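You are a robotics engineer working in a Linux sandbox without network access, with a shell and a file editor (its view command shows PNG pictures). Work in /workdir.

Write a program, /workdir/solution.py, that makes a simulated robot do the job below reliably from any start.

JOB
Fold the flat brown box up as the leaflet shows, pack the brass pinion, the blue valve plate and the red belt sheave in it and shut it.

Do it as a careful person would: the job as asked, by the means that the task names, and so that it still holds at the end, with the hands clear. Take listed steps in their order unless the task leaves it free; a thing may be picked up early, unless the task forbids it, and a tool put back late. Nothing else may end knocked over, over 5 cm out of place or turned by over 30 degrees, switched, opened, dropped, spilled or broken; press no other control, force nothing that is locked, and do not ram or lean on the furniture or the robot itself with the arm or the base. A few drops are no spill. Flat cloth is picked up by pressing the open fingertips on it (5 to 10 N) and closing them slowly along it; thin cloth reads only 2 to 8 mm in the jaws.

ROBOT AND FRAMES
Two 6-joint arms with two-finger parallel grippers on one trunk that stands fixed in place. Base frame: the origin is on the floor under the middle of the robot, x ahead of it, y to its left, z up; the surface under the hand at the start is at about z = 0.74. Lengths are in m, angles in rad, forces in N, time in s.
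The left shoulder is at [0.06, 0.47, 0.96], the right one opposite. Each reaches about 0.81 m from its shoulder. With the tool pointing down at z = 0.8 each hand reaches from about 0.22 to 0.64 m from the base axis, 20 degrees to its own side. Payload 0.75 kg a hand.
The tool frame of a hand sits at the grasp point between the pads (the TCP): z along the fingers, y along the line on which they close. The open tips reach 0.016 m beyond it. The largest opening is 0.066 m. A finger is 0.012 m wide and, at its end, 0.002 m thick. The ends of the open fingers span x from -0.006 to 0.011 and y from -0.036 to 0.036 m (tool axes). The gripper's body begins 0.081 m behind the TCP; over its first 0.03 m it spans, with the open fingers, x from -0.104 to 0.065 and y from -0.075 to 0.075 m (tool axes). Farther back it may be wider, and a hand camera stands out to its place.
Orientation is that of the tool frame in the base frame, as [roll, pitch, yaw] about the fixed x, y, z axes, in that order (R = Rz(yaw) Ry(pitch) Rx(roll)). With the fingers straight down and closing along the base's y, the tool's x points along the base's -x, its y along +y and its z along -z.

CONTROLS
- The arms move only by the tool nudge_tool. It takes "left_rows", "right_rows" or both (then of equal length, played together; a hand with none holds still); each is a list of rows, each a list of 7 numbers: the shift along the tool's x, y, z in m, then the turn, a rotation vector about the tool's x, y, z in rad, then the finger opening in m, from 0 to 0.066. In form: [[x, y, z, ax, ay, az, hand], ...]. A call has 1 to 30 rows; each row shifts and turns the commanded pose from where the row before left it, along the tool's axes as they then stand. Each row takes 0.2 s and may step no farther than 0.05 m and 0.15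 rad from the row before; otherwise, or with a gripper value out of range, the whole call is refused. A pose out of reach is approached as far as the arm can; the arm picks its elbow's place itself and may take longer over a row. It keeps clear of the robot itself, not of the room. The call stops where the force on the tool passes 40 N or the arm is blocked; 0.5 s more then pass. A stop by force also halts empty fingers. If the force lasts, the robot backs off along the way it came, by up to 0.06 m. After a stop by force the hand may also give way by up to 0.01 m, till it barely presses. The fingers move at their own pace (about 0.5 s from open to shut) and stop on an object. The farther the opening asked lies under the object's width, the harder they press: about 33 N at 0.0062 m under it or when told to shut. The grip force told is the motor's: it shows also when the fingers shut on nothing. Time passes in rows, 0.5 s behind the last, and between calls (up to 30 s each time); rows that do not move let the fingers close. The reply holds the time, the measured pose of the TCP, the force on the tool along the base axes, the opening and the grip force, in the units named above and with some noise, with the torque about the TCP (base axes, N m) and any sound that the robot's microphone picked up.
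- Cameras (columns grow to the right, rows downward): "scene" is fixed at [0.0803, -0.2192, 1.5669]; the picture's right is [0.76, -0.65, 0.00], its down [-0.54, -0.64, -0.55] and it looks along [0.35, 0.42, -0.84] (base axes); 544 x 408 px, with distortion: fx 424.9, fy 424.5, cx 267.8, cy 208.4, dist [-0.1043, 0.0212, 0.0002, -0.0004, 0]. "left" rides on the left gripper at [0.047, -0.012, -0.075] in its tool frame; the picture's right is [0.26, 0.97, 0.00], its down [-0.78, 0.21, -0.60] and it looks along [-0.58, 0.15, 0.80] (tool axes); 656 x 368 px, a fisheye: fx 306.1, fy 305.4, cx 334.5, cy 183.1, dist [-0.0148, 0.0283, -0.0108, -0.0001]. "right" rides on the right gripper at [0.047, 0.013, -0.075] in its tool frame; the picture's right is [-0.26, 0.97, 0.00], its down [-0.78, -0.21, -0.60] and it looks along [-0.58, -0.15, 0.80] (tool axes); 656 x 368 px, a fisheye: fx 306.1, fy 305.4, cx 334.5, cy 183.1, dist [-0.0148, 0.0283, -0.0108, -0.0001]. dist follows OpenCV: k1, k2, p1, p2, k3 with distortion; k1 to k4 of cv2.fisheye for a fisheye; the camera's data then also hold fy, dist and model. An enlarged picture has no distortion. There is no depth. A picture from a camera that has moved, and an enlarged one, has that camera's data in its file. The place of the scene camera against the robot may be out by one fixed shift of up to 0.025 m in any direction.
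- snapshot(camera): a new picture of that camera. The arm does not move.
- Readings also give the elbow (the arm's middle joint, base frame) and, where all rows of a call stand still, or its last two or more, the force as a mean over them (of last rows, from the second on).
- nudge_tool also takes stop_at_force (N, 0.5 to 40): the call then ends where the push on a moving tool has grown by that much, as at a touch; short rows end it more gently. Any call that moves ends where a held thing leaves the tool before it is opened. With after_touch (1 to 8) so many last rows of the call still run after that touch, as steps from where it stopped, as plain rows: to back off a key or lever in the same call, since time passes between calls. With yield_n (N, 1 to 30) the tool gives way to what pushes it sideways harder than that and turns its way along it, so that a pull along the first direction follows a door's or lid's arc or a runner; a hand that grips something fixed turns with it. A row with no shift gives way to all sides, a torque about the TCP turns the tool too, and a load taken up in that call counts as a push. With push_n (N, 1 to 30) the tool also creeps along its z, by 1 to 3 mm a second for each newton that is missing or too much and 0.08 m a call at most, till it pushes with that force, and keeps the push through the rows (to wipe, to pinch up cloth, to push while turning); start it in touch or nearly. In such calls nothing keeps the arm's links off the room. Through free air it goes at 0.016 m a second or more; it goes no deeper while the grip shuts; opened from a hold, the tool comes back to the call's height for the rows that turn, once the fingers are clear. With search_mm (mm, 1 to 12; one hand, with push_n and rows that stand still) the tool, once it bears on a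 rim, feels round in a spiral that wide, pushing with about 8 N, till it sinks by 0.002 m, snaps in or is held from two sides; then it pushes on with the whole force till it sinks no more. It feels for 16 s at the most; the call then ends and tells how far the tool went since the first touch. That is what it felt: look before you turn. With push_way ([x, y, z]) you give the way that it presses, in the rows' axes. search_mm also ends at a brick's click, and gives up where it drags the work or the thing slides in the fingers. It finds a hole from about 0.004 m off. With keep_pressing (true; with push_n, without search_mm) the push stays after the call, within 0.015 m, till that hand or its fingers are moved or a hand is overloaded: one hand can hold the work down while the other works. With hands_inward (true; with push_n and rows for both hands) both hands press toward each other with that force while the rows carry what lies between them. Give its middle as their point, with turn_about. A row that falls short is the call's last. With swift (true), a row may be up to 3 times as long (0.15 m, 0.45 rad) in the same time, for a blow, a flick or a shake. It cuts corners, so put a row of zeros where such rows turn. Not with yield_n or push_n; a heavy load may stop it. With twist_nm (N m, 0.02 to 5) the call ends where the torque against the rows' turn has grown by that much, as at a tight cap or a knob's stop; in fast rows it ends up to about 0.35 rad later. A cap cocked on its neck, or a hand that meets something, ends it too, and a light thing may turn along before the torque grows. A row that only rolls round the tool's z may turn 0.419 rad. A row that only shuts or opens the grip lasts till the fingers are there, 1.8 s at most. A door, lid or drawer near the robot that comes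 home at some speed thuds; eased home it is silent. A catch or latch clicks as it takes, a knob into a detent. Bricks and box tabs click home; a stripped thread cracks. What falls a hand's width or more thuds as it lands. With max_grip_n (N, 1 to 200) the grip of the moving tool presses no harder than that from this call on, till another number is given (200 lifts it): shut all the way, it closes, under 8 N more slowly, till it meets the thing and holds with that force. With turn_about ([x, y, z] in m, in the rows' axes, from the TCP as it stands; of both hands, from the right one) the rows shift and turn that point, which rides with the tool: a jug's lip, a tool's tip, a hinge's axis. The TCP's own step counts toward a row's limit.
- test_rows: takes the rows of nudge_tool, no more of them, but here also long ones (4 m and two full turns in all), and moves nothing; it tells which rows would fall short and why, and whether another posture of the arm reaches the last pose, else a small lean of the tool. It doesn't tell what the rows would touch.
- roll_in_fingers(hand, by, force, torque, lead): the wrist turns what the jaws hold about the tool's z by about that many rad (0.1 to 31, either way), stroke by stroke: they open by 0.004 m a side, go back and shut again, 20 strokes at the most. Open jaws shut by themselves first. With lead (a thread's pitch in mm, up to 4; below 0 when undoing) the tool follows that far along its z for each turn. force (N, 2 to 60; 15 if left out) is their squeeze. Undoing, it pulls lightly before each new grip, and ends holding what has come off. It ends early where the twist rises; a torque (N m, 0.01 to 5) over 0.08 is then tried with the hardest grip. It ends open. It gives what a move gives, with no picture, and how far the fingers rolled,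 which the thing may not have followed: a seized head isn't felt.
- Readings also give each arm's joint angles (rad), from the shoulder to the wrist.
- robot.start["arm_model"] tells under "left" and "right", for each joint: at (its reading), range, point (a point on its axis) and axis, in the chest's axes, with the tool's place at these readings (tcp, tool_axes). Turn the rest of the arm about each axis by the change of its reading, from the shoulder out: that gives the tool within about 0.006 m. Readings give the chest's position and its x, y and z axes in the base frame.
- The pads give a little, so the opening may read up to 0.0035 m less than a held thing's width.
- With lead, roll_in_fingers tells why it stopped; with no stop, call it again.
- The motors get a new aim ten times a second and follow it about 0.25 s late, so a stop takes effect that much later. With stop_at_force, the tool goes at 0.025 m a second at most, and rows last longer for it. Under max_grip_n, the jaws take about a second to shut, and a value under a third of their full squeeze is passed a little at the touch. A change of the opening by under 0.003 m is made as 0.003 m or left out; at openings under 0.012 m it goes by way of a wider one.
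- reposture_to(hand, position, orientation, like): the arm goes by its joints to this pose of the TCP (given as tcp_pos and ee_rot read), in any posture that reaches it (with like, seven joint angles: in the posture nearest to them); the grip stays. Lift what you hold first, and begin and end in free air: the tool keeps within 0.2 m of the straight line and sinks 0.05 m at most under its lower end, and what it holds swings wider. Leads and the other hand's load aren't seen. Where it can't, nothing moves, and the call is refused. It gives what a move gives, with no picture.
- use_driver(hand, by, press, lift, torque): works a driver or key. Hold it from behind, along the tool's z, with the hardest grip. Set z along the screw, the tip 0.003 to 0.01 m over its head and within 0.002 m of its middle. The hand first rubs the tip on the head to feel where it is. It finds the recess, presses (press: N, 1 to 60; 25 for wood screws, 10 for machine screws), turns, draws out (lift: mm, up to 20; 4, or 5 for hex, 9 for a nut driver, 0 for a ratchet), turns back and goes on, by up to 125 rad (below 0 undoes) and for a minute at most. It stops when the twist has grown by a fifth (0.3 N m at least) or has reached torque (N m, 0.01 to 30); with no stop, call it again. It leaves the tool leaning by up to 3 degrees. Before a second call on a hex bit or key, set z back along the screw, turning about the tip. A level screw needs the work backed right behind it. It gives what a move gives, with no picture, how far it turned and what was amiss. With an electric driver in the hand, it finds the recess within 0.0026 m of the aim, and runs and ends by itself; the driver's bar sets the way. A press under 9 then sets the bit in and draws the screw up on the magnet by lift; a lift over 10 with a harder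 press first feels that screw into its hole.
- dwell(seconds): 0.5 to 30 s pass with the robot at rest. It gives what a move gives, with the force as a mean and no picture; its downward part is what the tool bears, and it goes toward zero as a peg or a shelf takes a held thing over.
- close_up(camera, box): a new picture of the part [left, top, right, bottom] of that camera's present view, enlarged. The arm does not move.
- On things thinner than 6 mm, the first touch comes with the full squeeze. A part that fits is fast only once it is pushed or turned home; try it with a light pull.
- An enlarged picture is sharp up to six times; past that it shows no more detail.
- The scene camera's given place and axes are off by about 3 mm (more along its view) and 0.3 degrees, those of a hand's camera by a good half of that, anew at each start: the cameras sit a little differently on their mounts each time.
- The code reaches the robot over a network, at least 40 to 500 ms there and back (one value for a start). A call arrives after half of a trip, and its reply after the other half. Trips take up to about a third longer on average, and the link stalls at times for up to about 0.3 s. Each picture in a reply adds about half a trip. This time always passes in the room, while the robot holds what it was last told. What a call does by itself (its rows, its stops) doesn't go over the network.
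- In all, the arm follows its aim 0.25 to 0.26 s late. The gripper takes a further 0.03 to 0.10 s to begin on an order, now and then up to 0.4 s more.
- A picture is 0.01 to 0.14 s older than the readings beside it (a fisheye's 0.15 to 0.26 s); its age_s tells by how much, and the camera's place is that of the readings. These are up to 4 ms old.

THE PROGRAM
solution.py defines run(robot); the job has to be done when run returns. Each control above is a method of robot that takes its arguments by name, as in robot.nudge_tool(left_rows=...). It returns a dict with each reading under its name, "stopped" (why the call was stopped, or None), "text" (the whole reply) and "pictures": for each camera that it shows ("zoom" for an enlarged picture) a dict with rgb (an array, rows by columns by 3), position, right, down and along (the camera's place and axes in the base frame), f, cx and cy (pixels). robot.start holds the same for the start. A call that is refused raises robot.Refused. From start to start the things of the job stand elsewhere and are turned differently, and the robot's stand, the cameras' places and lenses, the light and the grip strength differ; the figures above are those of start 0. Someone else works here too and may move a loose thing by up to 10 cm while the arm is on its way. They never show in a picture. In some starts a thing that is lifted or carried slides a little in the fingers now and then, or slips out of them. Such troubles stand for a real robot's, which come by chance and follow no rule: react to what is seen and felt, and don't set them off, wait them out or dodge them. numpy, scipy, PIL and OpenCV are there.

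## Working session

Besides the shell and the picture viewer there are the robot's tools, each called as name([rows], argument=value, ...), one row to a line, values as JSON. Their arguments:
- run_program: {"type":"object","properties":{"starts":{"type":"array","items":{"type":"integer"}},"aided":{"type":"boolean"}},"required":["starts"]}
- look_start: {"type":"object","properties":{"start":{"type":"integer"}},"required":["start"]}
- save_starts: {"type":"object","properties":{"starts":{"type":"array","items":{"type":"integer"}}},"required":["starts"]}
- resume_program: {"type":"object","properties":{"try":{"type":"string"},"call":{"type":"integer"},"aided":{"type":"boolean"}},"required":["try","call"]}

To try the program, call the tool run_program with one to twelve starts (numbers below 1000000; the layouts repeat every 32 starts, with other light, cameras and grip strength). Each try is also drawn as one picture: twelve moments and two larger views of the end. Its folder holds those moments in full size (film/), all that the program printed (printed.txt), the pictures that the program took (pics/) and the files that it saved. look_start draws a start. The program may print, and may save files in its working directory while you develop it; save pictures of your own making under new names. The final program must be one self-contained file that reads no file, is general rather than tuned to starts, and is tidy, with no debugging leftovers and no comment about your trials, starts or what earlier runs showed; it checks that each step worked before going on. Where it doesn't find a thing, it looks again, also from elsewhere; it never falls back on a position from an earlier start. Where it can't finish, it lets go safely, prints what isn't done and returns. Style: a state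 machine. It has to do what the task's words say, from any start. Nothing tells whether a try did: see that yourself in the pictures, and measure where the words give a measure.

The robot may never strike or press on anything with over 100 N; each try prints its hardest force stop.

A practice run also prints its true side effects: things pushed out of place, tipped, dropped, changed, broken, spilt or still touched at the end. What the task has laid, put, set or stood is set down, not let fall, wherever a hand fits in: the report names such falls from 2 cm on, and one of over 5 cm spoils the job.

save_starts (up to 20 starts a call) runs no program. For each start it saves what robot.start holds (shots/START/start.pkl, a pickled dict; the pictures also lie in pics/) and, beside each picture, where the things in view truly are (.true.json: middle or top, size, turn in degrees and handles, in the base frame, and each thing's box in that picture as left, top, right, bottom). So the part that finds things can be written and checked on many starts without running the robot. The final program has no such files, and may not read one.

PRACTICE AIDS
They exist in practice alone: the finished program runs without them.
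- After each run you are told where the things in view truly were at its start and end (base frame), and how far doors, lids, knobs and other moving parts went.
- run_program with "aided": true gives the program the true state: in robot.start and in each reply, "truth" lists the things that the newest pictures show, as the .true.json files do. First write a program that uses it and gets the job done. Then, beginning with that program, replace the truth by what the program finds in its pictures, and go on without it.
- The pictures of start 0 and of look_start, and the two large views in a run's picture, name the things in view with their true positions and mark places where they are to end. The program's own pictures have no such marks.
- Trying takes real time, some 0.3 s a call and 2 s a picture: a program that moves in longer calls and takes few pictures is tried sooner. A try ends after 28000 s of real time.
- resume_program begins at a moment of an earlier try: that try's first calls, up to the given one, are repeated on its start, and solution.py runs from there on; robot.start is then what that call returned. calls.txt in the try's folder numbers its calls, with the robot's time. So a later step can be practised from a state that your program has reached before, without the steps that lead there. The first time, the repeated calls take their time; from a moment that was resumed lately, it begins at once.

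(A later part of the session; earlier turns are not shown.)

```bash
cd /workdir && sed -n 441,850p solution.py
```

```text
def balanced(picture):
    """The picture without its colour cast, as told by the robot's own dark grey parts."""
    rgb = cv2.GaussianBlur(np.asarray(picture, np.float32), (0, 0), 0.7)
    bright, clipped = rgb.mean(2), rgb[..., 0] > 245
    grey = rgb[(bright > 12) & (bright < np.clip(np.percentile(bright, 30), 30, 70))]
    grey = grey[np.ptp(grey, axis=1) < 0.45 * grey.mean(1)]
    if len(grey) > 500:
        rgb /= np.median(grey / grey.mean(1, keepdims=True), 0) ** 0.85
    red, green, blue = rgb.transpose(2, 0, 1)
    red[clipped] = np.maximum(red, green + 0.67 * (green - blue))[clipped]
    return rgb


def rimmed(patches, rim):
    """Those patches whose border has a good share of the rim's colour."""
    count, labels = cv2.connectedComponents(np.uint8(patches))
    borders = np.int32(cv2.dilate(np.float32(labels), np.ones((5, 5))))[~patches]
    return patches & (np.bincount(borders, rim[~patches], count) > 0.25 * np.bincount(borders, minlength=count))[labels]


class View:
    """A picture with the place of its camera."""

    def __init__(self, picture, camera, arm=None):
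        self.picture, self.camera, self.arm = picture, camera, arm
        self.q = arm.q.copy() if arm else None
        self.told = (np.array(picture["position"]), Rotation.from_matrix(
            np.stack([picture["right"], picture["down"], picture["along"]], 1)).as_matrix())
        self.eye, self.axes = self.told
        self.rgb = balanced(picture["rgb"])
        red, green, blue = self.rgb.transpose(2, 0, 1)
        self.bright, self.warmth = self.rgb.mean(2), np.log((red + 5) / (blue + 5))
        self.yellowness = (green - blue) / np.maximum(red - blue, 1)
        self.card = (self.warmth > 0.22) & (self.warmth < 0.8) & (np.abs(self.yellowness - 0.6) < 0.25) & (self.bright > 35)
        self.table = (self.warmth < -0.04) & (self.warmth > -0.45) & (self.bright > 45)
        yellow = (self.warmth > 0.2) & (self.yellowness > np.interp(self.warmth, (0.5, 0.7), (0.72, 0.52)))
        self.paint = {"red": (self.warmth > 0.45) & (np.abs(self.yellowness) < 0.3),
                      "blue": (self.warmth < -0.55) & (self.bright > 15),
                      "brass": yellow | rimmed(np.asarray(picture["rgb"])[..., 0] > 238, yellow)}

    def correct(self, mount):
        """Puts the camera where the errors of its arm and of its mount say that it is."""
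        self.eye, self.axes = self.told
        if self.arm:
            (read_tip, read_axes, _), (tip, axes) = self.arm.chain(self.q), self.arm.place(self.q)
            turn = axes @ read_axes.T
            self.eye, self.axes = tip + turn @ (self.eye - read_tip), turn @ self.axes
        self.eye, self.axes = self.eye + self.axes @ mount[:3], self.axes @ rotation(mount[3:])

    def project(self, points):
        x, y, z = np.moveaxis((points - self.eye) @ self.axes, -1, 0)
        model, k = self.picture.get("model"), self.picture.get("dist")
        if model == "fisheye":
            r = np.hypot(x, y) + 1e-12
            t = np.arctan2(r, z)
            scale = t * np.polyval([*k[::-1], 1], np.minimum(t, 1.4) ** 2) / r
            a, b = x * scale, y * scale
        else:
            a, b = x / np.maximum(z, 1e-3), y / np.maximum(z, 1e-3)
            if model == "radial":
                r2 = np.minimum(a * a + b * b, 1.5)
                scale = np.polyval([k[4], k[1], k[0], 1], r2)
                a, b = (a * scale + 2 * k[2] * a * b + k[3] * (r2 + 2 * a * a),
                        b * scale + k[2] * (r2 + 2 * b * b) + 2 * k[3] * a * b)
        f = self.picture["f"]
        return np.stack([f * a + self.picture["cx"], self.picture.get("fy", f) * b + self.picture["cy"]], -1)

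    def plan(self, image, height, cell, area=AREA):
        """The picture as seen from straight above on a level plane: rows along x, columns along y."""
        x, y = np.meshgrid(*(np.arange(a, b, cell) for a, b in zip(*area)), indexing="ij")
        points = np.stack([x, y, np.full(x.shape, height)], -1)
        return self.sample(image, self.project(points), 0) * (unit(points - self.eye) @ self.axes[:, 2] > 0.4)

    @staticmethod
    def sample(image, pixels, outside=np.nan):
        return map_coordinates(image.astype(np.float32), [pixels[..., 1], pixels[..., 0]], order=1, cval=outside)


class Table:
    """What the pictures have shown of the table's top, which may stand at an angle to the robot."""

    CELL = 0.004
    SHIFTS = np.mgrid[0:0.041:0.005, -0.09:0.091:0.005].reshape(2, -1).T

    def __init__(self):
        self.votes, self.outline, self.bare = 0, None, None

    def add(self, views):
        """A place counts only if what lies below it looks like the table too, which leaves out the top's rim."""
        for view in views:
            cool = view.table & (view.warmth < 0.5 * np.percentile(np.r_[view.warmth[view.table], -0.2], 25))
            evidence = cool - 0.4 * ((view.warmth > 0.02) & (view.bright > 45) & ~view.card)
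            votes = np.minimum(*(view.plan(evidence, TABLE - depth, self.CELL) for depth in (0, 0.035)))
            places = AREA[0] + self.CELL * np.moveaxis(np.indices(votes.shape), 0, -1)
            steep = np.linalg.norm(places - view.eye[:2], axis=-1) < 1.7 * (view.eye[2] - TABLE)
            self.votes += votes * (steep if view.arm else 1)
        top = cv2.morphologyEx(np.uint8(self.votes > 0.5), cv2.MORPH_OPEN, np.ones((5, 5)))
        _, labels, stats, _ = cv2.connectedComponentsWithStats(top)
        top *= (stats[:, cv2.CC_STAT_AREA] * self.CELL ** 2 > 0.015)[labels]
        if not top.any():
            raise Trouble("the table is not to be seen")
        self.outline = cv2.convexHull(np.float32(places[top > 0]))
        self.bare = cv2.distanceTransform(cv2.morphologyEx(top, cv2.MORPH_CLOSE, np.ones((25, 25))), cv2.DIST_L2, 5)

    def footing(self, point):
        """How far a point keeps from the table's edges."""
        return cv2.pointPolygonTest(self.outline, (point[0], point[1]), True)

    def clearance(self, point):
        """How far the top is bare round a point, small things aside."""
        return self.CELL * self.bare[tuple(np.int32((point[:2] - AREA[0]) / self.CELL + 0.5))]

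    def nearest(self, x, y, *needs):
        """The place nearest to this one that meets the needs: so far to its right, so much footing."""
        def cost(shift):
            short = max(need - self.footing(shift + (x, y - right)) for right, need in needs)
            return 10 * max(short, 0) + np.hypot(2 * shift[0], shift[1])

        return min(self.SHIFTS, key=cost) + (x, y)


def twist(about, axes):
    """What shifts along these axes and turns round them through a point do, as shifts and turns about the origin."""
    return np.block([[axes, np.cross(about, axes.T).T], [np.zeros((3, 3)), axes]])


class Tracker:
    """A Kalman filter over the box and the errors of arms and cameras, fed with the box's edges."""

    def __init__(self, arms):
        self.arms, self.box = arms, Box()
        self.mount = {camera: np.zeros(6) for camera in MOUNT}
        spread = np.zeros(BLUR.stop)
        for hand in JOINTS:
            spread[JOINTS[hand]] = [0.012, 0.012, 0.015, 0.05, 0.05, 0.05]
            spread[SHIFT[hand]] = 0.002
            spread[MOUNT[hand]] = [0.0015] * 3 + [0.003] * 3
        spread[MOUNT["scene"]] = [0.012] * 3 + [0.005] * 3
        self.covariance = np.diag(spread ** 2)

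    def forget(self, indices, spread):
        self.covariance[indices, :] = self.covariance[:, indices] = 0
        self.covariance[indices, indices] = np.square(spread)

    def loosen(self, mm=2.0, degrees=1.0):
        """The box may have slid; it lies flat on the table."""
        self.box.origin[2], self.box.axes = TABLE + HALF, rz(self.box.yaw)
        self.covariance[[0, 1, 5], [0, 1, 5]] += np.array([mm / 1000, mm / 1000, np.radians(degrees)]) ** 2
        self.forget([2, 3, 4], [0.0001, 0.001, 0.001])

    def expect(self, angles, spread):
        """Sets creases to these angles, give or take so many degrees."""
        self.box.angle.update(angles)
        self.forget([FOLDS.start + CREASES.index(crease) for crease in angles], np.radians(spread))

    def doubt(self, crease):
        index = FOLDS.start + CREASES.index(crease)
        return np.degrees(np.sqrt(self.covariance[index, index]))

    def apply(self, change):
        self.box.origin = self.box.origin + change[:3]
        self.box.axes = rotation(change[3:6]) @ self.box.axes
        for crease, turn in zip(CREASES, change[FOLDS]):
            self.box.angle[crease] += np.degrees(turn)
        for arm in self.arms.both:
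            arm.offset = arm.offset + change[JOINTS[arm.name]]
            arm.shift = arm.shift + change[SHIFT[arm.name]]
        for camera in MOUNT:
            self.mount[camera] = self.mount[camera] + change[MOUNT[camera]]

    def influence(self, view, points, panels, gradient):
        """How each unknown changes a pixel measure that has this gradient at these points of the box."""
        wrench = np.c_[gradient, np.cross(points, gradient)]
        rows = np.zeros((len(points), BLUR.stop))
        rows[:, BOX] = wrench @ twist(self.box.origin, np.eye(3))
        for index, crease in enumerate(CREASES):
            _, pivot, axis, _ = PANELS[crease]
            axis = self.box.frame(crease)[0] @ [*axis, 0]
            rows[:, FOLDS.start + index] = wrench @ np.r_[np.cross(self.box.on(crease, *pivot), axis), axis]
        rows[:, FOLDS] *= CARRIES[panels]
        rows[:, MOUNT[view.camera]] = rows[:, BLUR] = -wrench @ twist(view.eye, view.axes)
        if view.arm:
            tip, _, jacobian = view.arm.chain(view.q + view.arm.offset)
            rows[:, JOINTS[view.camera]] = -wrench @ twist(tip, np.eye(3)) @ jacobian
            rows[:, SHIFT[view.camera]] = -gradient
        return rows

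    def outline(self, view):
        """The points where the box should stand against the background, and the picture's normal there."""
        frames = [self.box.frame(name) for name in NAMES]
        axes, shifts = np.array([f[0] for f in frames])[EDGE_PANEL], np.array([f[1] for f in frames])[EDGE_PANEL]
        points = np.einsum("nij,nj->ni", axes, EDGE_POINT) + shifts
        outward, face = np.einsum("nij,nj->ni", axes, EDGE_NORMAL), axes[:, :, 2]
        rays = points - view.eye
        corner = np.sign((rays * face).sum(1) * (rays * outward).sum(1))[:, None]
        points = points - corner * HALF * face
        rays = points - view.eye
        across = unit(np.cross(rays, np.cross(face, outward)))
        across *= np.sign((across * (outward - corner * face)).sum(1))[:, None]
        step = 3 * np.linalg.norm(rays, axis=1)[:, None] / view.picture["f"]
        free = (self.box.cast(view.eye, rays + across * step)[0] < 0) & (rays @ view.axes[:, 2] > 0.01)
        points, across, tangent = points[free], across[free], np.cross(face, outward)[free]
        pixels = view.project(points)
        slopes = np.stack([(view.project(points + nudge) - pixels) * 1e5 for nudge in np.eye(3) / 1e5], 2)
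        normal = unit(np.einsum("nij,nj->ni", slopes, tangent)[:, ::-1] * (1, -1) + 1e-9)
        gradient = np.einsum("ni,nij->nj", normal, slopes)
        sign = np.sign((gradient * across).sum(1))[:, None]
        return points, EDGE_PANEL[free], pixels, normal * sign, gradient * sign

    @staticmethod
    def edges(view, pixels, normal, reach):
        """How far along each normal the card gives way to the background, and where it does so at all."""
        steps = np.arange(-np.ceil(reach.max()) - 4, np.ceil(reach.max()) + 4.1, 0.5)
        line = pixels[:, None] + steps[None, :, None] * normal[:, None]
        contrast, card, warmth, bright = (view.sample(image, line) for image in (
            view.rgb[..., 0] - view.rgb[..., 2], view.card, view.warmth, view.bright))
        fall = np.nan_to_num(contrast[:, 5:-7] - contrast[:, 7:-5])
        near = np.abs(steps[6:-6]) / reach[:, None]
        lit = bright[:, 12:] / (bright[:, :-12] + 1)
        behind = (warmth[:, 12:] < -0.04) & (lit > 0.3) | (warmth[:, 12:] < 0.12) & (lit > 0.55)
        fits = (card[:, :-12] > 0.5) & behind & (near <= 1)
        score = np.where(fits, fall * (1 - 0.5 * near), 0)
        each, best = np.arange(len(pixels)), np.clip(score.argmax(1), 1, score.shape[1] - 2)
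        a, b, c = fall[each, best - 1], fall[each, best], fall[each, best + 1]
        return steps[6:-6][best] + 0.25 * np.clip((a - c) / (a - 2 * b + c - 1e-6), -1, 1), score[each, best] > 4

    def known(self, degrees):
        """The panels whose creases are known that well."""
        return [name for name in NAMES if all(self.doubt(crease) < degrees for crease in carried_by(name))]

    def stencil(self, box, eye, cell):
        """The box's shadow on the table round its middle, as cast from the eye, with a rim of the other sign."""
        known, middle = self.known(10), 90
        sure, whole = np.zeros((2, 2 * middle + 1, 2 * middle + 1), np.uint8)
        for name in NAMES:
            axes, shift = box.frame(name)
            rays = np.array(PANELS[name][3]) / 1000 @ axes[:, :2].T + shift - eye
            stretch = 1 / np.maximum(rays[:, 2:] / (box.origin[2] - eye[2]), 0.1)
            corners = (eye + rays * stretch - box.origin)[:, 1::-1] / cell + middle
            for image in (sure, whole) if name in known and stretch.max() < 1.3 else (whole,):
                cv2.fillPoly(image, [np.int32(corners * 16)], 1, shift=4)
        return sure.astype(np.float32) - (cv2.dilate(sure, np.ones((9, 9))) > whole)

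    def search(self, views, turn, reach, shape=()):
        """The place near the present one where the box covers most card, and how many square m of it."""
        cell, best, box = 0.004, (-np.inf, None), self.box.copy(shape)
        plans = [view.plan(view.card.astype(np.float32) - view.table, TABLE + 2 * HALF, cell) for view in views]
        places = AREA[0] + cell * np.moveaxis(np.indices(plans[0].shape), 0, -1)
        too_far = np.linalg.norm(places - self.box.origin[:2], axis=-1) > reach
        for yaw in self.box.yaw + np.radians(np.arange(-turn, turn, 3)):
            box.axes = rz(yaw)
            score = sum(cv2.filter2D(plan, -1, self.stencil(box, view.eye, cell), borderType=cv2.BORDER_CONSTANT)
                        for view, plan in zip(views, plans)) * cell ** 2 - too_far
            if score.max() > best[0]:
                best = score.max(), Box(*places.reshape(-1, 2)[score.argmax()], yaw)
        return best[1], best[0]

    def relocate(self, views, guesses):
        """Searches for the box in its present shape and in a sample of the guesses at it."""
        shapes = [{}] + guesses[::max(1, len(guesses) // 9)]
        seen, area = max((self.search(views, 45, 0.16, shape) for shape in shapes), key=lambda match: match[1])
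        if area < 0.012:
            raise Trouble("the box is out of sight")
        self.box.origin, self.box.axes = seen.origin, seen.axes
        self.loosen(12, 4)

    @staticmethod
    def cover(view, box, names):
        """Where in the picture these panels are."""
        image = np.zeros(view.card.shape, np.uint8)
        for name in names:
            axes, shift = box.frame(name)
            pixels = view.project(EDGE_POINT[EDGE_PANEL == NAMES.index(name)] @ axes.T + shift)
            cv2.fillPoly(image, [np.int32(np.clip(pixels, -2000, 2000) * 16)], 1, shift=4)
        return image > 0

    def scan(self, views, guesses):
        """For each guess at some creases: by how many square mm the panels on them cover more card than table."""
        moved = [name for name in NAMES if guesses[0].keys() & carried_by(name)]
        scores = np.zeros(len(guesses))
        for view in views:
            free = ~self.cover(view, self.box, [name for name in NAMES if name not in moved])
            pixel = 1000 * np.linalg.norm(self.box.on(moved[0], *PANELS[moved[0]][3][0]) - view.eye) / view.picture["f"]
            evidence = (view.card.astype(np.float32) - view.table) * free * pixel ** 2
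            scores += [evidence[self.cover(view, self.box.copy(guess), moved)].sum() for guess in guesses]
        return scores

    def misfit(self, views):
        """The share of table among what shows where the box should be."""
        covers = [self.cover(view, self.box, self.known(5)) for view in views]
        table, card = np.sum([(view.table[on].sum(), view.card[on].sum()) for view, on in zip(views, covers)], 0)
        return table / (table + card + 1)

    def leap(self, view, seen):
        """The likeliest change of the unknowns that puts the box where a search saw it."""
        spots = [(u, v, 3) for u in (-90, 90) for v in (-120, 0, 120, 240)]
        points, goals = (np.array([box.at(*spot) for spot in spots]) for box in (self.box, seen))
        rows, misses = [], []
        for point, goal in zip(points, goals):
            ray = unit(goal - view.eye)
            across = np.eye(3) - np.outer(ray, ray)
            rows.append(self.influence(view, np.array([point] * 3), [0] * 3, across))
            misses.append(across @ (goal - point))
        rows, misses = np.vstack(rows), np.concatenate(misses)
        gain = self.covariance @ rows.T
        return gain @ np.linalg.solve(rows @ gain + 0.008 ** 2 * np.eye(len(rows)), misses)

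    def update(self, view, wide=False):
        """Fits the model to a picture. Returns how many points of its outline lie on an edge there."""
        view.correct(self.mount[view.camera])
        seen, area = self.search([view], 18, 0.1) if wide else (None, 0)
        self.forget(list(range(BLUR.start, BLUR.stop)), [0.0003] * 3 + [0.0015] * 3)
        prior = self.covariance + 1e-14 * np.eye(BLUR.stop)
        information, change = np.linalg.inv(prior), self.leap(view, seen) if area > 0.023 else np.zeros(BLUR.stop)
        self.apply(change)
        for limit in (30, 30, 20, 12, 8, 5, 3, 2.5):
            view.correct(self.mount[view.camera] + change[BLUR])
            points, panels, pixels, normal, gradient = self.outline(view)
            rows = self.influence(view, points, panels, gradient)
            reach = np.clip(3 * np.sqrt(((rows @ prior) * rows).sum(1)), 2.5, limit)
            miss, found = self.edges(view, pixels, normal, reach) if len(points) else (reach, reach < 0)
            if found.sum() < 12:
                self.apply(-change)
                return 0
            rows, miss, step = rows[found], miss[found], np.zeros(BLUR.stop)
            for floor in (max(0.5, limit / 4), max(0.5, limit / 8), 0.5, 0.5, 0.5):
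                left = miss - rows @ step
                scale = max(floor, 1.5 * np.median(np.abs(left)))
                weight = 0.25 / (scale ** 2 + left ** 2)
                total = information + rows.T @ (rows * weight[:, None])
                step = np.linalg.solve(total, rows.T @ (weight * miss) - information @ change)
            self.apply(step)
            change = change + step
        self.covariance = np.linalg.inv(total)
        view.correct(self.mount[view.camera] + change[BLUR])
        return int((np.abs(miss - rows @ step) < 1.0).sum())


# The parts: outlines in m, the width that the fingers take and the place in the box in mm

THICK = 0.018
CIRCLE = np.array([(cos(a), sin(a)) for a in range(0, 360, 15)])


class Part:
    def __init__(self, name, paint, outline, spot):
        self.name, self.paint, self.outline, self.spot = name, paint, np.array(outline), spot
        self.width, self.radius = np.ptp(self.outline[:, 1]), np.linalg.norm(self.outline, axis=1).max()
        self.round = len(outline) > 4
        self.place, self.yaw = None, 0.0

    @property
    def footprint(self):
        return self.place[:2] + self.outline @ rz(self.yaw)[:2, :2].T

    def silhouette(self, eye, middle, yaw, cell, size):
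        """The part as the eye sees it, drawn round its middle on the level of its top."""
        top = self.outline @ rz(yaw)[:2, :2].T
        foot = top + (eye[:2] - middle[:2] - top) * THICK / (eye[2] - middle[2] + THICK)
        image = np.zeros((2 * size + 1, 2 * size + 1), np.uint8)
        corners = np.int32((np.vstack([top, foot])[:, ::-1] / cell + size) * 16)
        return cv2.fillConvexPoly(image, cv2.convexHull(corners), 1, shift=4)

    def fit(self, view, evidence, middle):
        """The share of the part that shows near a guess, and the place of its top's middle and its yaw there."""
        cell, size, reach = 0.001, 65, 30
        corner = middle[:2] - (size + reach) * cell
        plan = view.plan(evidence, middle[2], cell, (corner, corner + (2 * (size + reach) + 0.5) * cell))
        inside, around = np.maximum(plan, -0.7).astype(np.float32), np.maximum(plan, 0).astype(np.float32)
        best = (-np.inf,)
        for yaw in np.radians([0] if self.round else np.arange(0, 180, 3)):
            shape = self.silhouette(view.eye, middle, yaw, cell, size)
            rim = cv2.dilate(shape, np.ones((17, 17))) - shape
            score = (cv2.matchTemplate(inside, shape.astype(np.float32), cv2.TM_CCORR)
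                     - cv2.matchTemplate(around, rim.astype(np.float32), cv2.TM_CCORR)) / shape.sum()
            if score.max() > best[0]:
                peak = np.argwhere(score > score.max() - 0.01).mean(0)
                best = score.max(), middle + np.r_[(peak - reach) * cell, 0], yaw
        return best

    def find(self, view, box):
        """The best match of the part in a picture: its share, its place and its yaw."""
        paint, on_box = view.paint[self.paint], Tracker.cover(view, box, NAMES)
        evidence = np.where(paint, 1.0, -1.0 * (view.table | view.card))
        if self.paint == "brass":
            evidence[view.card & ~paint & (cv2.dilate(np.uint8(on_box), np.ones((7, 7))) == 0)] = 0.6
        cell = 0.004
        plan = view.plan(np.maximum(evidence, 0), TABLE + THICK, cell).astype(np.float32)
        blobs = cv2.blur(plan, (11, 11)) - 1.5 * cv2.blur(plan, (31, 31))
        peaks = np.argwhere((blobs == cv2.dilate(blobs, np.ones((13, 13)))) & (blobs > 0.1))
        peaks = sorted(peaks, key=lambda peak: -blobs[tuple(peak)])[:3]
        guesses = [np.r_[AREA[0] + cell * peak, TABLE + THICK] for peak in peaks]
        for guess in guesses:
            guess[2] += 2 * HALF * (box.cast(guess, -UP[None])[0][0] >= 0)
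        return max((self.fit(view, evidence, guess) for guess in guesses), key=lambda fit: fit[0], default=(0, None, 0))


def parts():
    return [Part("brass pinion", "brass", 0.0235 * CIRCLE, (-32, -28)),
            Part("blue valve plate", "blue", np.array([(33, 20), (-33, 20), (-33, -20), (33, -20)]) / 1000, (35, 0)),
            Part("red belt sheave", "red", 0.025 * CIRCLE, (-32, 30))]


# The job

DOWN = np.diag([-1.0, 1.0, -1.0])
SAFE = TABLE + 0.08
KEPT = 0.645  # the share of a further bend that a crease keeps
```

```bash
cd /workdir && sed -n 851,1180p solution.py
```

```text
SIDES = {1: "far", -1: "near"}
FRONT = ("front wall", "wall top", "inner wall")
FRONT_SHAPES = [dict(zip(FRONT, angles)) for angles in (
    (0, 0, 0), (1, 16, 1), (20, 20, 5), (45, 20, 5), (48, 45, 15), (50, 50, 42), (90, 88, 91))]
EAR_LEANS = {("far", "back"): (-5, -24, 180), ("near", "back"): (2, -20, 180),
             ("far", "front"): (3, 32, 0), ("near", "front"): (0, 22, 0)}


def sweep(crease, low, high):
    """Guesses at one crease."""
    return [{crease: angle} for angle in np.arange(low, high + 1, 3.0)]


def finger_corners(axes, outward, opening, depth):
    """The corners of the finger on the outward side, from its tip up to that height over the tool's point."""
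    side, corners = np.sign(axes[:, 1] @ outward), []
    for a in (1, -1):
        for thickness, flare in ((0.0, 0.087), (0.0015, 0.42)):
            end, edge = axes @ [0.0055 * a, side * (opening / 2 + thickness), 0], axes @ [0.36 * a, side * flare, -1]
            corners += [end, end + edge * (depth - end[2]) / edge[2]]
    return np.array(corners)


class Hands:
    """Looking, travelling and the ways of handling card that all steps share."""

    def __init__(self, robot):
        self.robot, self.arms = robot, Arms(robot)
        self.left, self.right = self.arms.both
        self.tracker = Tracker(self.arms)
        self.scene = View(robot.start["pictures"]["scene"], "scene")
        self.table, self.parts, self.picker = Table(), parts(), self.right

    @property
    def box(self):
        return self.tracker.box

    def view(self, arm=None):
        camera = arm.name if arm else "scene"
        view = View(self.robot.snapshot(camera=camera)["pictures"][camera], camera, arm)
        view.correct(self.tracker.mount[camera])
        return view

    def overview(self, middle, size):
        """An enlarged picture of the scene camera round a point."""
        whole = self.scene
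        whole.correct(self.tracker.mount["scene"])
        limits = np.array(whole.rgb.shape[1::-1]) - 1
        half = size * whole.picture["f"] / np.linalg.norm(middle - whole.eye) * np.array([4 / 3, 1])
        half = np.minimum(half, limits / 2)
        centre = np.clip(whole.project(middle), half, limits - half)
        frame = [int(x) for x in (*(centre - half), *(centre + half))]
        view = View(self.robot.close_up(camera="scene", box=frame)["pictures"]["zoom"], "scene")
        view.correct(self.tracker.mount["scene"])
        return view

    def look(self, mm=3.0, degrees=2.0, folds=(), calibrating=False):
        """Finds the box anew with all cameras. Folds holds lists of guesses at the creases that may have moved."""
        self.arms.play()
        tracker, angles = self.tracker, self.box.angle
        views = [self.overview(self.box.at(0, 50, 20), 0.22 + mm / 300), self.view(self.left), self.view(self.right)]
        for guesses in folds:
            tracker.expect({crease: angles[crease] for crease in guesses[0]}, 6)
        lost = not calibrating and (mm > 15 or tracker.misfit(views) > 0.12)
        if lost:
            tracker.relocate(views, folds[0] if folds else [])
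        for _ in range(2):
            before = self.box.origin.copy()
            tracker.loosen(mm, degrees)
            for guesses in folds:
                apart = [3 * sum(abs(guess[crease] - angles[crease]) for crease in guess) for guess in guesses]
                tracker.expect(guesses[np.argmax(tracker.scan(views, guesses) - apart)], 6)
            for view in views:
                tracker.update(view, calibrating)
            if not folds or (not lost and np.linalg.norm(self.box.origin - before) < 0.004):
                break
        return views

    def tool(self, toward_u, toward_v, closing):
        """Tool axes that lean by so many degrees from straight down; closing is a heading on the box."""
        along = self.box.way(np.tan(np.radians(toward_u)), np.tan(np.radians(toward_v)), -1)
        return tool_axes(along, self.box.way(cos(closing), sin(closing), 0))

    @staticmethod
    def upright(arm, point, roll):
        """Tool axes that lean away from the shoulder no more than it takes to reach the point."""
        heading = np.arctan2(*(point - arm.shoulder)[1::-1])
        for lean in np.arange(0, 50, 0.5):
            axes = rz(heading) @ ry(-np.radians(lean)) @ DOWN @ rz(np.radians(roll))
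            if arm.stretch(point, axes) < 0.555:
                break
        return axes

    @staticmethod
    def rise(arm, height=SAFE):
        if arm.last.force.any():
            arm.line(force=np.zeros(3), rows=2)
        tip = arm.target[0]
        if tip[2] < height:
            arm.line([tip[0], tip[1], height], pace=0.025)

    def hover(self, arm, tip, axes, opening, height=SAFE):
        """Travels to a place over this one."""
        self.rise(arm, height)
        arm.swing(np.array([tip[0], tip[1], max(height, tip[2])]), axes, opening)

    @staticmethod
    def land(arm, tip, force):
        """Comes down until the lowest corner of the fingertips bears on the point's level."""
        tip = tip + UP * 0.0055 * abs(arm.target[1][2, 0])
        if arm.target[0][2] > tip[2] + 0.02:
            arm.line(tip + 0.02 * UP, pace=0.025)
        arm.line(tip, pace=0.007)
        arm.line(force=-force * UP, rows=2 + int(force / 10))

    def pin(self, arm, u, v, axes, force=25.0, w=3):
        """Holds the card down with the shut fingertips."""
        self.hover(arm, self.box.at(u, v, w), axes, 0.0)
        self.arms.level()
        self.land(arm, self.box.at(u, v, w - 1), force)

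    def drag(self, goal, arms, posture=None):
        """Slides the box under the hands that pin it. A hand that reads a high force eases off for the way."""
        self.arms.play()
        box, forces = self.box, [arm.last.force * UP for arm in arms]
        spots = [box.local(arm.target[0]) for arm in arms]
        rows = 2 + int(max(np.linalg.norm(goal.at(*spot) - box.at(*spot)) for spot in spots) / 0.012)
        for arm, spot in zip(arms, spots):
            press = abs(arm.last.force[2]) - np.clip(arm.force[2] - 25, 0, 7)
            arm.line(force=press * (0.35 * unit(goal.at(*spot) - box.at(*spot) + 1e-9) - UP))
        turn = wrap(goal.yaw - box.yaw)
        for share in np.arange(1, rows + 1) / rows:
            between = Box(*(box.origin + (goal.origin - box.origin) * share)[:2], box.yaw + turn * share)
            for arm, spot in zip(arms, spots):
                tip = between.at(*spot)
                arm.line(tip, posture(arm, tip, turn * (share - 0.5)) if posture else None, pace=0.03)
        for arm, force in zip(arms, forces):
            arm.wait(1)
            arm.line(force=force)
        self.arms.play()
        box.axes = goal.axes
        box.origin = box.origin + np.mean([arm.pose[0] - box.at(*spot) for arm, spot in zip(arms, spots)], 0) * (1, 1, 0)

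    def site(self, x, y, yaw, front=0.0):
        """A place for the box, moved as far as it takes for the table to bear its base and that much before it."""
        return Box(*self.table.nearest(x, y, (0, 0.065), (front, 0.015)), yaw)

    def shift(self, arm, x, y, front=0.0):
        """Slides the box there under the one hand that pins it."""
        goal = self.site(x, y, self.box.yaw, front)
        if np.linalg.norm(self.box.origin - goal.origin) > 0.012:
            self.drag(goal, [arm])

    def check_hold(self, arm, folds=()):
        """Looks whether the fingertips have kept their place on the card."""
        self.arms.play()
        spot = self.box.local(arm.pose[0])
        views = self.look(8, 3, folds)
        if np.linalg.norm((self.box.local(arm.pose[0]) - spot)[:2]) > 20:
            raise Trouble("the fingertips have slid on the card")
        return views

    def foothold(self, goal, points):
        """The first of these points of the card that is fit to be pressed on, here and at the goal, or else the best."""
        def worth(point):
            spot = self.box.local(point)
            ends = [min(end[0] - 0.295, self.table.footing(end) - 0.02) for end in (point, goal.at(*spot))]
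            return min(0, *ends, (margin(*spot[:2]) - 8) / 200)

        return max(points, key=worth)

    def stroke(self, goal, lefts, rights):
        """Pins the box at two points and takes it to the goal. If only one hand reaches, it slides the box unturned."""
        points = {arm: self.foothold(goal, choice) for arm, choice in zip(self.arms.both, (lefts, rights))}
        points = {arm: point for arm, point in points.items() if np.linalg.norm(point - arm.shoulder) < 0.72}

        def posture(arm, tip, turned):
            closing = rz(turned) @ (arm.shoulder - points[arm]) * (1, 1, 0) * arm.side
            return tool_axes(self.upright(arm, tip, 0)[:, 2], closing)

        if not points:
            raise OutOfReach("the box is out of reach")
        if len(points) == 1:
            goal = Box(*goal.origin[:2], self.box.yaw)
        for arm, point in points.items():
            self.hover(arm, point, posture(arm, point, -wrap(goal.yaw - self.box.yaw) / 2), 0.0)
        self.arms.level()
        for arm, point in points.items():
            self.land(arm, point, 18)
        before = self.box.origin.copy()
        self.look()
        if np.linalg.norm(self.box.origin - before) < 0.02:
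            self.drag(goal, list(points), posture)
        for arm in points:
            self.rise(arm)
        self.table.add(self.look(20, 5))

    def turn_round(self):
        """Turns a blank whose lid does not lie to the left about its middle, well short of the leaflet."""
        hub = np.r_[self.table.nearest(0.34, 0.1, (0, 0.09)), TABLE]

        def spots(side, turn):
            ways = [side * rz(-turn / 2 - ahead * side)[:, 1] for ahead in (0.2, 0.6)]
            return [self.box.at(0, MIDDLE, 2) + radius * way for way in ways for radius in np.arange(0.17, 0.085, -0.005)]

        for strokes in range(9):
            if abs(self.box.yaw) < (0.4 if strokes else 0.8):
                return
            centred = np.linalg.norm(self.box.at(0, MIDDLE, 0) - hub) < 0.04
            turn = np.clip(-self.box.yaw, -0.8, 0.8) * centred
            yaw = self.box.yaw + turn
            self.stroke(Box(*(hub - MIDDLE / 1000 * rz(yaw)[:, 1])[:2], yaw), spots(1, turn), spots(-1, turn))
        raise Trouble("the blank does not turn")

    def line_up(self, x, y):
        """Slides and turns the box under both hands until it lies there, square to the robot."""
        goal = self.site(x, y, -0.02)

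        def spots(*places):
            return [self.box.at(u, v, 2) for v in places for u in (0, 50)]

        for _ in range(5):
            if np.linalg.norm(self.box.origin - goal.origin) < 0.02 and abs(self.box.yaw) < 0.06:
                return
            flat = self.box.angle["front wall"] + self.box.angle["wall top"] < 10
            self.stroke(goal, spots(190, 100), spots(-150, -100, -30) if flat else spots(-30))
        raise Trouble("the box does not slide into place")

    def straighten(self):
        if abs(self.box.yaw) > 0.16:
            self.line_up(0.39, 0.06)

    def stand_by(self, *arms):
        """Takes hands off the work and to their own side."""
        for arm in arms:
            with suppress(OutOfReach):
                self.rise(arm, TABLE + 0.12)
            arm.swing(arm.home, rz(-arm.side * 1.5) @ DOWN, OPEN)


class Flap:
    """A panel whose neighbour lies flat, and the finger that works on it from outside."""

    def __init__(self, box, name, along, width, axes, opening):
        _, pivot, axis, _ = PANELS[name]
        self.name, self.width, self.axes, self.opening = name, width / 1000, axes, opening
        self.crease = box.at(*(np.array(pivot) + along * np.abs(axis)), 1.5)
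        self.out = box.way(axis[1] * -1, axis[0], 0)
        self.finger = axes[:, 1] * np.sign(axes[:, 1] @ self.out) * opening / 2

    def spoke(self, degrees):
        return self.out * cos(degrees) + UP * sin(degrees)

    def tip(self, degrees, radius, under=HALF):
        """Where the tool is when its outer finger is at the panel's outer face."""
        return self.crease + radius * self.spoke(degrees) - under * self.spoke(degrees + 90) - self.finger


class Card(Hands):
    """Raising and bending panels."""

    def raise_edge(self, arm, holder, flap, push, top):
        """Lifts a flat panel's edge by friction."""
        start = flap.tip(0, flap.width + 0.006)
        self.land(arm, start, 4)
        drop = arm.target[0] - start
        self.arms.level()
        holder.line(force=holder.last.force + 0.65 * push * flap.out, rows=4)
        arm.line(flap.tip(0, flap.width) + drop, force=-push * flap.out - 5 * UP, rows=4)
        arm.wait(1)
        arm.line(force=-push * flap.out, rows=2)
        for degrees in np.linspace(0, top, 2 + int(np.radians(top) * flap.width / 0.0025))[1:]:
            lift = min(1, degrees / 16) * 0.25 / flap.width * flap.spoke(degrees + 90)
            press = push * np.interp(degrees, (26, 38), (1, 0.8)) * flap.spoke(0.85 * degrees)
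            arm.line(flap.tip(degrees, flap.width) + drop, force=lift - press)
        arm.wait(1)

    def let_down(self, arm, holder, flap):
        """Draws the finger back from a raised edge."""
        self.arms.level()
        holder.line(force=holder.last.force * UP, rows=2)
        arm.line(force=np.zeros(3), rows=2)
        tip = arm.target[0]
        reach = (flap.tip(0, flap.width + 0.012) - tip) @ flap.out
        arm.line(tip + reach * flap.out + 0.008 * UP, pace=0.015)

    def bend(self, arm, flap, peak, moment):
        """Gets behind a raised panel, bends it that far and waits for the crease to set."""
        now, radius = self.box.angle[flap.name], flap.width - 0.011
        drop = UP * 0.0055 * abs(flap.axes[2, 0])
        under = UP * np.clip(flap.width * sin(now), 0.003, 0.009)
        outside = flap.tip(now, flap.width) + drop - under + (0.010 + 0.01 * (now > 45)) * flap.out
        arm.line(outside + under + 0.02 * UP, flap.axes, flap.opening, pace=0.025)
        arm.line(outside, pace=0.012)
        arm.line(flap.tip(now, flap.width) + drop - under, force=-6 * flap.out * (now < 30), rows=3)
        for degrees in np.arange(now + 6, 61, 6):
            push = 0.7 * moment / flap.width * flap.spoke(degrees + 90) - 5 * cos(1.5 * degrees) * flap.spoke(degrees)
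            arm.line(flap.tip(degrees, flap.width) + drop - under, force=push)
        for degrees in np.linspace(max(now, 66), peak, int(peak / 6) - 9):
            push = np.interp(degrees, (66, 160), (0.6, 1)) * moment / radius * flap.spoke(degrees + 90)
            arm.line(flap.tip(degrees, radius) + drop * np.interp(degrees, (90, 130), (0, 1)), force=push)
        for _ in range(4):
            arm.wait(2)
            self.arms.play()
            short = -arm.miss @ flap.spoke(peak + 90)
            if short < 0.001:
                arm.line(force=arm.last.force * (0.8 if short < 0 else 1))
                break
            arm.line(force=arm.last.force + min(3, 0.3 + 500 * short) * flap.spoke(peak + 90), rows=2)
        arm.wait(16)
        arm.line(force=np.zeros(3), rows=3)
        arm.line(arm.target[0] * (1, 1, 0) + (flap.crease[2] + flap.width + 0.012) * UP + 0.012 * flap.out, pace=0.008)
        self.rise(arm)

    def fold_up(self, name, width, lifting, bending, least, goal, moment):
        """The left hand folds a panel until it stays up. Lifting and bending tell where and how the hand does each."""
        arm, holder = self.left, self.right
        peak = (goal + 10) / KEPT

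        def flap(along, lean, opening):
            return Flap(self.box, name, along, width, self.tool(*lean), opening)

        for _ in range(8):
            if self.box.angle[name] >= least:
                return
            if self.box.angle[name] < 7:
                arm.line(flap(*lifting).tip(0, width / 1000 + 0.009) + 0.02 * UP, flap(*lifting).axes, OPEN, pace=0.025)
                self.raise_edge(arm, holder, flap(*lifting), 14, 35)
                self.let_down(arm, holder, flap(*lifting))
                self.box.angle[name] = 16
```

```bash
cd /workdir && sed -n 1181,1520p solution.py
```

```text
                self.look(folds=[sweep(name, 0, 60)])
                continue
            self.bend(arm, flap(*bending), peak, moment)
            ears = [ear for ear in CREASES if PANELS[ear][0] == name]
            self.box.angle.update({name: goal, **dict.fromkeys(ears, -20)})
            self.look(folds=[sweep(name, 0, 120)] + [sweep(ear, -60, 30) for ear in ears])
            if self.box.angle[name] > goal - 25:
                peak = min(172, peak + (goal - self.box.angle[name]) / KEPT)
        raise Trouble(f"the {name} does not stay up")


class Folding(Card):
    """From the blank to the tray."""

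    def fold_side(self, sign):
        lean = (-11 * sign, -22 if sign > 0 else -12, 180 + 10 * sign)
        self.straighten()
        if sign < 0:
            self.hover(self.left, self.box.at(0, 110, 0), self.tool(*lean), OPEN)
        self.pin(self.right, -40 if sign > 0 else 30, -20, self.tool(6, 32, 0))
        self.shift(self.right, 0.385 if sign > 0 else 0.425, 0.085)
        self.hover(self.left, self.box.at(112 * sign, 5, 0), self.tool(*lean), OPEN)
        self.check_hold(self.right)
        self.fold_up(SIDES[sign] + " side", 45, (5, lean, OPEN), (50, lean, OPEN), 83, 88, 0.24)

    def fold_ear(self, arm, name, axes, peak):
        """Comes down astride the ear and sweeps it round the corner; low at first, or the side would tip in."""
        side, (_, v), _, outline = PANELS[name]
        u = PANELS[side][1][0]
        radius = (max(abs(corner[1] - v) for corner in outline) - 15) / 1000

        def way(degrees):
            return self.box.way(-np.sign(u) * sin(degrees), np.sign(v) * cos(degrees), 0)

        def pose(degrees, clear=0.0):
            along, inward = way(degrees), way(degrees + 90)
            height, opening = np.interp(degrees, (60, 110), (13, 26)), np.interp(degrees, (-30, 20), (OPEN, 0.036))
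            corners = finger_corners(axes, self.box.way(u, 0, 0), opening, (42 - height) / 1000)
            tip = self.box.at(u, v, height) + (radius - corners[::2].mean(0) @ along) * along
            return tip - (max(corners @ inward) + HALF + clear) * inward, axes, opening

        first = min(self.box.angle[name], 0) - 8
        self.hover(arm, *pose(first, 0.005))
        arm.line(*pose(first, 0.005), pace=0.015)
        for degrees in np.linspace(first, peak, 24):
            push = np.interp(degrees, (first, first + 30, 150), (0, 1.5, 2.5))
            arm.line(*pose(degrees), force=push * way(degrees + 90))
        arm.wait(16)
        for degrees in np.linspace(peak - 15, 70, 4):
            arm.line(*pose(degrees), force=np.zeros(3))
        self.tracker.expect({name: 90, side: self.box.angle[side] - 4}, 5)

    def fold_ears(self, end):
        arm, holder = (self.left, self.right) if end == "back" else (self.right, self.left)
        ears = [f"{side} {end} ear" for side in ("near", "far")]

        def step_back():
            self.hover(arm, self.box.at(0, 130 * arm.side, 0), self.tool(*EAR_LEANS["near", end]), 0.036)

        self.straighten()
        step_back()
        if end == "back":
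            self.pin(holder, 0, -35, self.tool(0, 32, 0))
            self.shift(holder, 0.40, 0.08)
        else:
            self.pin(holder, 0, 35, self.tool(0, -30, 180))
            self.shift(holder, 0.385, 0.015)
        for _ in range(6):
            step_back()
            self.check_hold(holder, [sweep(ear, -45, 90) for ear in ears])
            out = [ear for ear in ears if self.box.angle[ear] < 45]
            self.tracker.expect({ear: 90 for ear in ears if ear not in out}, 2)
            if not out:
                return
            side = out[0].split()[0]
            self.fold_ear(arm, out[0], self.tool(*EAR_LEANS[side, end]), 170 if side == "far" else 162)
        raise Trouble(f"the {end} ears do not turn in")

    def square_side(self, arm, sign):
        """Pushes a side upright until its ears stand on the base."""
        axes, out, opening = self.tool(*EAR_LEANS[SIDES[sign], "front"]), self.box.way(sign, 0, 0), 0.036
        finger = axes[:, 1] * np.sign(axes[:, 1] @ out) * opening / 2
        outside, against = (self.box.at(sign * u, -40, 38) - finger for u in (109, 93))
        self.hover(arm, outside, axes, opening)
        arm.line(outside, pace=0.015)
        arm.line(against, force=-3 * out, rows=4)
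        arm.wait(3)
        arm.line((outside + against) / 2, force=np.zeros(3), rows=2)
        self.rise(arm)
        self.tracker.expect({SIDES[sign] + " side": 89}, 3)

    @property
    def curl(self):
        return self.box.angle["wall top"] + self.box.angle["inner wall"]

    def front_spot(self, wall, top, inner, radius):
        """Where a point of the inner wall's outer face is at these angles: mm inside the wall's crease and over it."""
        folded = self.box.copy({"front wall": wall, "wall top": top, "inner wall": inner})
        return folded.local(folded.on("inner wall", 0, -128.2 - radius, -1.5))[1:] + (76.5, -1.5)

    def kink_front(self, arm, holder):
        """Lifts the inner wall's edge and pushes it on, so that the wall top takes a set."""
        flap = Flap(self.box, "front wall", 0, 96, arm.target[1], OPEN)
        self.raise_edge(arm, holder, flap, 14, 12)
        for angles in np.linspace((3, 12, 11), (1, 40, 14), 10)[1:]:
            a, b = self.front_spot(*angles, 44.3)
            arm.line(self.box.at(0, a - 76.5, b + 0.5) - flap.finger, force=-13 * flap.spoke(angles.sum() - 20))
        arm.wait(3)
        self.let_down(arm, holder, flap)
        self.tracker.expect(FRONT_SHAPES[1], 3)

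    def at_front(self, arm, a, b, elevation, gap, push, shut=False, **how):
        """Moves the front fingertip a mm inside the front wall's crease and b mm over it."""
        centre = self.box.at(0, a - 76.5 - gap / 2 * sin(elevation), b + 1.5 - gap / 2 * cos(elevation))
        arm.line(centre, self.tool(0, 90 - elevation, 90), 0.0 if shut else gap / 1000, self.box.way(0, *push), **how)

    def behind_front(self, arm, a, b, elevation, gap, push):
        """Moves the rear fingertip there instead."""
        self.at_front(arm, a + gap * sin(elevation), b + gap * cos(elevation), elevation, gap, (push, 0))

    def on_inner(self, arm, turn, radius, rear=-1.5, bearing=True):
        """Puts the front finger on the inner wall, curled that far, and the rear one behind the front wall."""
        top = min(92, turn - 12)
        a, b = self.front_spot(90, top, turn - top, radius)
        elevation = min(np.interp(turn, (80, 150), (58, 87)), np.degrees(np.arctan2(a - rear, b - 33 - 0.4 * rear)))
        push = np.interp(turn, (35, 55, 120, 180), (6, 10, 10, 8)) * np.array([max(0, cos(turn)), -max(0.3, sin(turn))])
        self.at_front(arm, a, b, elevation, min(66, (a - rear) / sin(elevation)), push if bearing else (5, 0))

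    def raise_front(self, arm):
        """The front finger gets under the inner wall's edge and raises the wall; the rear one stands it upright."""
        go, now = partial(self.at_front, arm), np.array([self.box.angle[crease] for crease in FRONT])

        def behind(angles):
            edge, face = (self.front_spot(*angles, r) for r in (44.3, np.interp(angles[0], (55, 88), (29, 14))))
            share = np.interp(sum(angles), (70, 100), (0, 1))
            return np.maximum((1 - share) * (edge + (1, -16)) + share * face, (-100, 3))

        a, b = behind(now)
        go(a - 15, b + 30, 58, 0, (0, 0))
        go(a - 11, b, 58, 0, (0, 0))
        go(a, b, 58, 0, (4, 0), rows=3)
        for more in np.r_[2:9:2, np.arange(88 - now[0], 9, -5)[::-1]]:
            angles = now + (more, min(14, 1.4 * more), min(7, 0.7 * more))
            tilt = max(70, sum(angles))
            go(*behind(angles), 58, np.interp(angles[0], (45, 88), (0, 66)), 4.5 * np.array([sin(tilt), cos(tilt)]))
        for turn in np.arange(66, self.curl + 23, -6.5)[::-1]:
            self.on_inner(arm, turn, 13, -45)
        for rear in (-36, -27, -19, -12, -6, -1.5, -1.5):
            self.on_inner(arm, 66, 13, rear, bearing=False)

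    def raise_curled(self, arm):
        """The rear finger raises a wall that has sprung back, while the front finger keeps over the inner wall."""
        first = self.box.angle["front wall"]
        slope = partial(np.interp, xp=(48, 88), fp=(35, 58))
        for a, b in ((-60, 40), (-45, 0), (-45, 0)):
            self.behind_front(arm, a - 24 * cos(first), b + 24 * sin(first), slope(first), 66, 0)
        for wall, push in np.linspace((first, 0), (90, 8), 10):
            self.behind_front(arm, -1.5 - 24 * cos(wall), 24 * sin(wall), slope(wall), 66, push)

    def roll_over(self, arm):
        """Rolls the inner wall over the ears: close to the ridge until the wall top is set, then with a longer lever."""
        for turn in np.linspace(75, 108, 6):
            self.on_inner(arm, turn, 13)
        arm.wait(3)
        for turn, radius in ((100, 13), (88, 13), (76, 14), (64, 16), (60, 20), (62, 23), (68, 23)):
            self.on_inner(arm, turn, radius, bearing=False)
        for turn in np.linspace(76, 145, 12):
            self.on_inner(arm, turn, np.interp(turn, (105, 140), (23, 29)))

    def crimp(self, arm):
        """Pinches the top of a tightly curled wall and turns it in."""
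        for pose in np.linspace((-1.5, 28, 56, 62, 8), (-1.5, 34, 35, 28, 6), 7):
            self.behind_front(arm, *pose)
        self.at_front(arm, 15, 41, 40, 26, (2, -3), rows=4)
        self.at_front(arm, 13, 40, 40, 22, (12, -12), shut=True, rows=4)
        for elevation in np.linspace(47, 100, 9):
            gap = np.interp(elevation, (40, 60, 85), (22, 15, 9))
            self.at_front(arm, gap * sin(elevation) - 1.5, 48 - 0.2 * elevation, elevation, gap, (7, -20), True, pace=0.03)
        arm.wait(2)
        self.arms.play()
        arm.line(force=np.zeros(3), rows=2)

    def seat_tabs(self, arm):
        """Pinches the double wall and rocks it, which lifts the tabs over the base and into their slots."""
        for _ in range(3):
            self.at_front(arm, 22.5, 9, 91, 24, (0, -2), rows=4)
            self.at_front(arm, 12, 9, 90, 14, (0, 0), shut=True, rows=5)
            self.at_front(arm, 9, 11, 79, 11, (0, 1), shut=True, rows=5)
            arm.wait(1)
            self.at_front(arm, 8.5, 9, 88, 10, (0, -3), shut=True, rows=4)
            self.arms.play()
            if arm.opening < 0.011:
                break
        thin = 0.006 < arm.opening < 0.011
        for _ in range(3 * thin):
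            self.at_front(arm, 8.5, 9, 84, 10, (0, 0), shut=True, rows=3)
            self.at_front(arm, 8.5, 8, 97, 10, (0, -18), shut=True, rows=5)
            arm.wait(1)
            arm.line(force=np.zeros(3), rows=2)
            self.at_front(arm, 11.5, 9, 94, 16, (0, 0), rows=2)
            self.at_front(arm, 11.5, 9, 84, 16, (0, 0), rows=2)
            self.arms.play()
            if self.arms.clicks:
                break

    def lift_front(self, arm, holder):
        """Brings the inner wall's edge high enough for a finger to get under it."""
        lean = (8, 16, 80)
        self.hover(arm, self.box.at(0, -150, 100), self.tool(*lean), OPEN)
        self.look()
        for _ in range(5):
            if self.box.on("inner wall", 0, -172.5)[2] > TABLE + 0.009:
                return
            arm.line(self.box.at(0, -150, 30), self.tool(*lean))
            self.kink_front(arm, holder)
            self.look(folds=[sweep("wall top", 0, 60)])
        raise Trouble("the front wall's edge does not come up")

    def fold_front(self):
        arm, holder = self.right, self.left
        self.straighten()
        self.hover(arm, self.box.at(0, -130, 110), self.tool(*EAR_LEANS["near", "front"]), 0.036)
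        self.pin(holder, 0, 38, self.tool(0, -30, 180))
        flat = self.box.angle["front wall"] < 30
        self.shift(holder, 0.385, 0.04, 0.185 * flat)
        self.check_hold(holder)
        if flat:
            for sign in SIDES:
                self.square_side(arm, sign)
            self.lift_front(arm, holder)
            if np.linalg.norm(self.box.origin - self.site(0.385, 0.04, 0).origin) > 0.02:
                self.rise(arm)
                self.shift(holder, 0.385, 0.04)
                self.check_hold(holder)
        if self.box.angle["inner wall"] < 70:
            self.arms.clicks = 0
            (self.raise_front if self.curl < 70 else self.raise_curled)(arm)
            (self.roll_over if self.curl < 97 else self.crimp)(arm)
        if not self.arms.clicks:
            self.seat_tabs(arm)
        arm.line(opening=0.03 if arm.opening < 0.018 else OPEN, force=np.zeros(3), rows=3)
        self.rise(arm, SAFE + 0.04)
        self.look(folds=[FRONT_SHAPES[3:]])
        if self.box.angle["inner wall"] < 70:
            raise Trouble("the front wall has sprung back")
        self.tracker.expect(FRONT_SHAPES[-1], 1)
        self.pin(arm, 0, -71, self.tool(10, -2, 0), 20, 49)
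        self.rise(arm)
        self.arms.play()
        if not self.arms.clicks:
            raise Trouble("the front wall's tabs did not click home")


LEAST_STRETCH = {15: 0.25, 28: 0.39}  # by the tool's lean; any nearer to the shoulder the wrist would stand straight
LEANS = list(LEAST_STRETCH)
BODY = np.array([(x, y, -0.094) for x in (-0.034, 0.03) for y in (-0.075, 0.075)]
                + [(0.064, y, -0.084) for y in (-0.028, 0.028)] + [(-0.118, y, -0.096) for y in (-0.022, 0.022)])
LOOKOUTS = [(0.36, -0.3), (0.28, -0.12), (0.27, -0.32), (0.36, 0.3), (0.42, -0.34), (0.36, -0.01),
            (0.26, 0.3), (0.44, -0.16), (0.32, -0.4), (0.25, -0.22)]
GROUND = np.float32([(0, -0.185), (0.55, -0.185), (0.55, -0.06), (0.62, 0.04), (0.62, 0.8), (0, 0.8)])
PARKING = [np.array([x, y, TABLE + THICK]) for x in np.arange(0.32, 0.71, 0.02) for y in np.arange(-0.31, -0.08, 0.02)
           if cv2.pointPolygonTest(GROUND, (x, y), True) < -0.044]
HANDOVER = [np.array([x, y, TABLE + THICK]) for x in np.arange(0.34, 0.47, 0.03) for y in (-0.03, 0, 0.03)]


def leaning(heading, lean):
    """Tool axes that lean toward a heading and close across it."""
    return rz(heading) @ ry(-np.radians(lean)) @ DOWN


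def outward(arm, place):
    return np.arctan2(*(place - arm.shoulder)[1::-1])


def leeway(arm, tip, heading, lean):
    """How far a leaning tool keeps within the arm's range."""
    stretch = arm.stretch(tip, leaning(heading, lean))
    return min(0.572 - stretch, stretch - LEAST_STRETCH[lean])


def gap(outlines, points):
    """How far the points keep from the outlines."""
    return min(-cv2.pointPolygonTest(np.float32(outline), (point[0], point[1]), True)
               for outline in outlines for point in points)


class Packing(Hands):
    """Finding, taking and placing the parts. The left hand only fetches what the right one does not reach."""

    def employ(self, arm):
        if arm is not self.picker:
            self.stand_by(self.picker)
            self.arms.level()
            self.picker = arm

    def look_out(self, x, y):
        arm, other = (self.left, self.right) if y > 0 else (self.right, self.left)
        point = np.array([x, y, TABLE + 0.2])
        self.stand_by(other)
        self.hover(arm, point, self.upright(arm, point, 0), OPEN, point[2])
        return arm

    def survey(self, *needed):
        """Finds the parts; for those needed it looks again from elsewhere."""
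        missing = set(needed)
        for lookout in [None] + LOOKOUTS:
            arm = self.look_out(*lookout) if lookout else self.picker
            self.arms.play()
            views = self.view(arm), self.view()
            self.table.add(views)
            for part in self.parts:
                near, far = (part.find(view, self.box) for view in views)
                share, place, yaw = near if near[0] > min(0.7, far[0]) else far
                if share > 0.55:
                    part.place, part.yaw = place, yaw
                    missing.discard(part)
            if arm is not self.picker:
                self.stand_by(arm)
            if not missing:
                return
        raise Trouble(f"the {missing.pop().name} is not to be seen")

    def obstacles(self, part, box=True):
        return [other.footprint for other in self.parts if other is not part] + [self.box.footprint] * box

    def grip(self, part, place, leans, obstacles):
        """The room that the handiest grip on the part would have there, and its heading and lean."""
        arm, tip, grips = self.picker, place - 0.013 * UP, []
        straight = outward(arm, place)
        for turn in np.radians(np.arange(-90, 91, 15)) if part.round else [wrap(2 * (part.yaw - straight)) / 2]:
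            for lean in leans:
                axes = leaning(straight + turn, lean)
                fingers = [tip + side * 0.036 * axes[:, 1] for side in (-1, 1)]
                room = min(leeway(arm, tip, straight + turn, lean), (tip + BODY @ axes.T)[:, 0].min() - 0.19,
                           gap(obstacles, fingers) - 0.012, 0.02 if lean == leans[0] else 0.005)
                grips.append((room - 0.002 * abs(turn), straight + turn, lean))
        return max(grips)

    def approach(self, part, axes, opening):
        """Goes over a part and tells whether it still lies there."""
```

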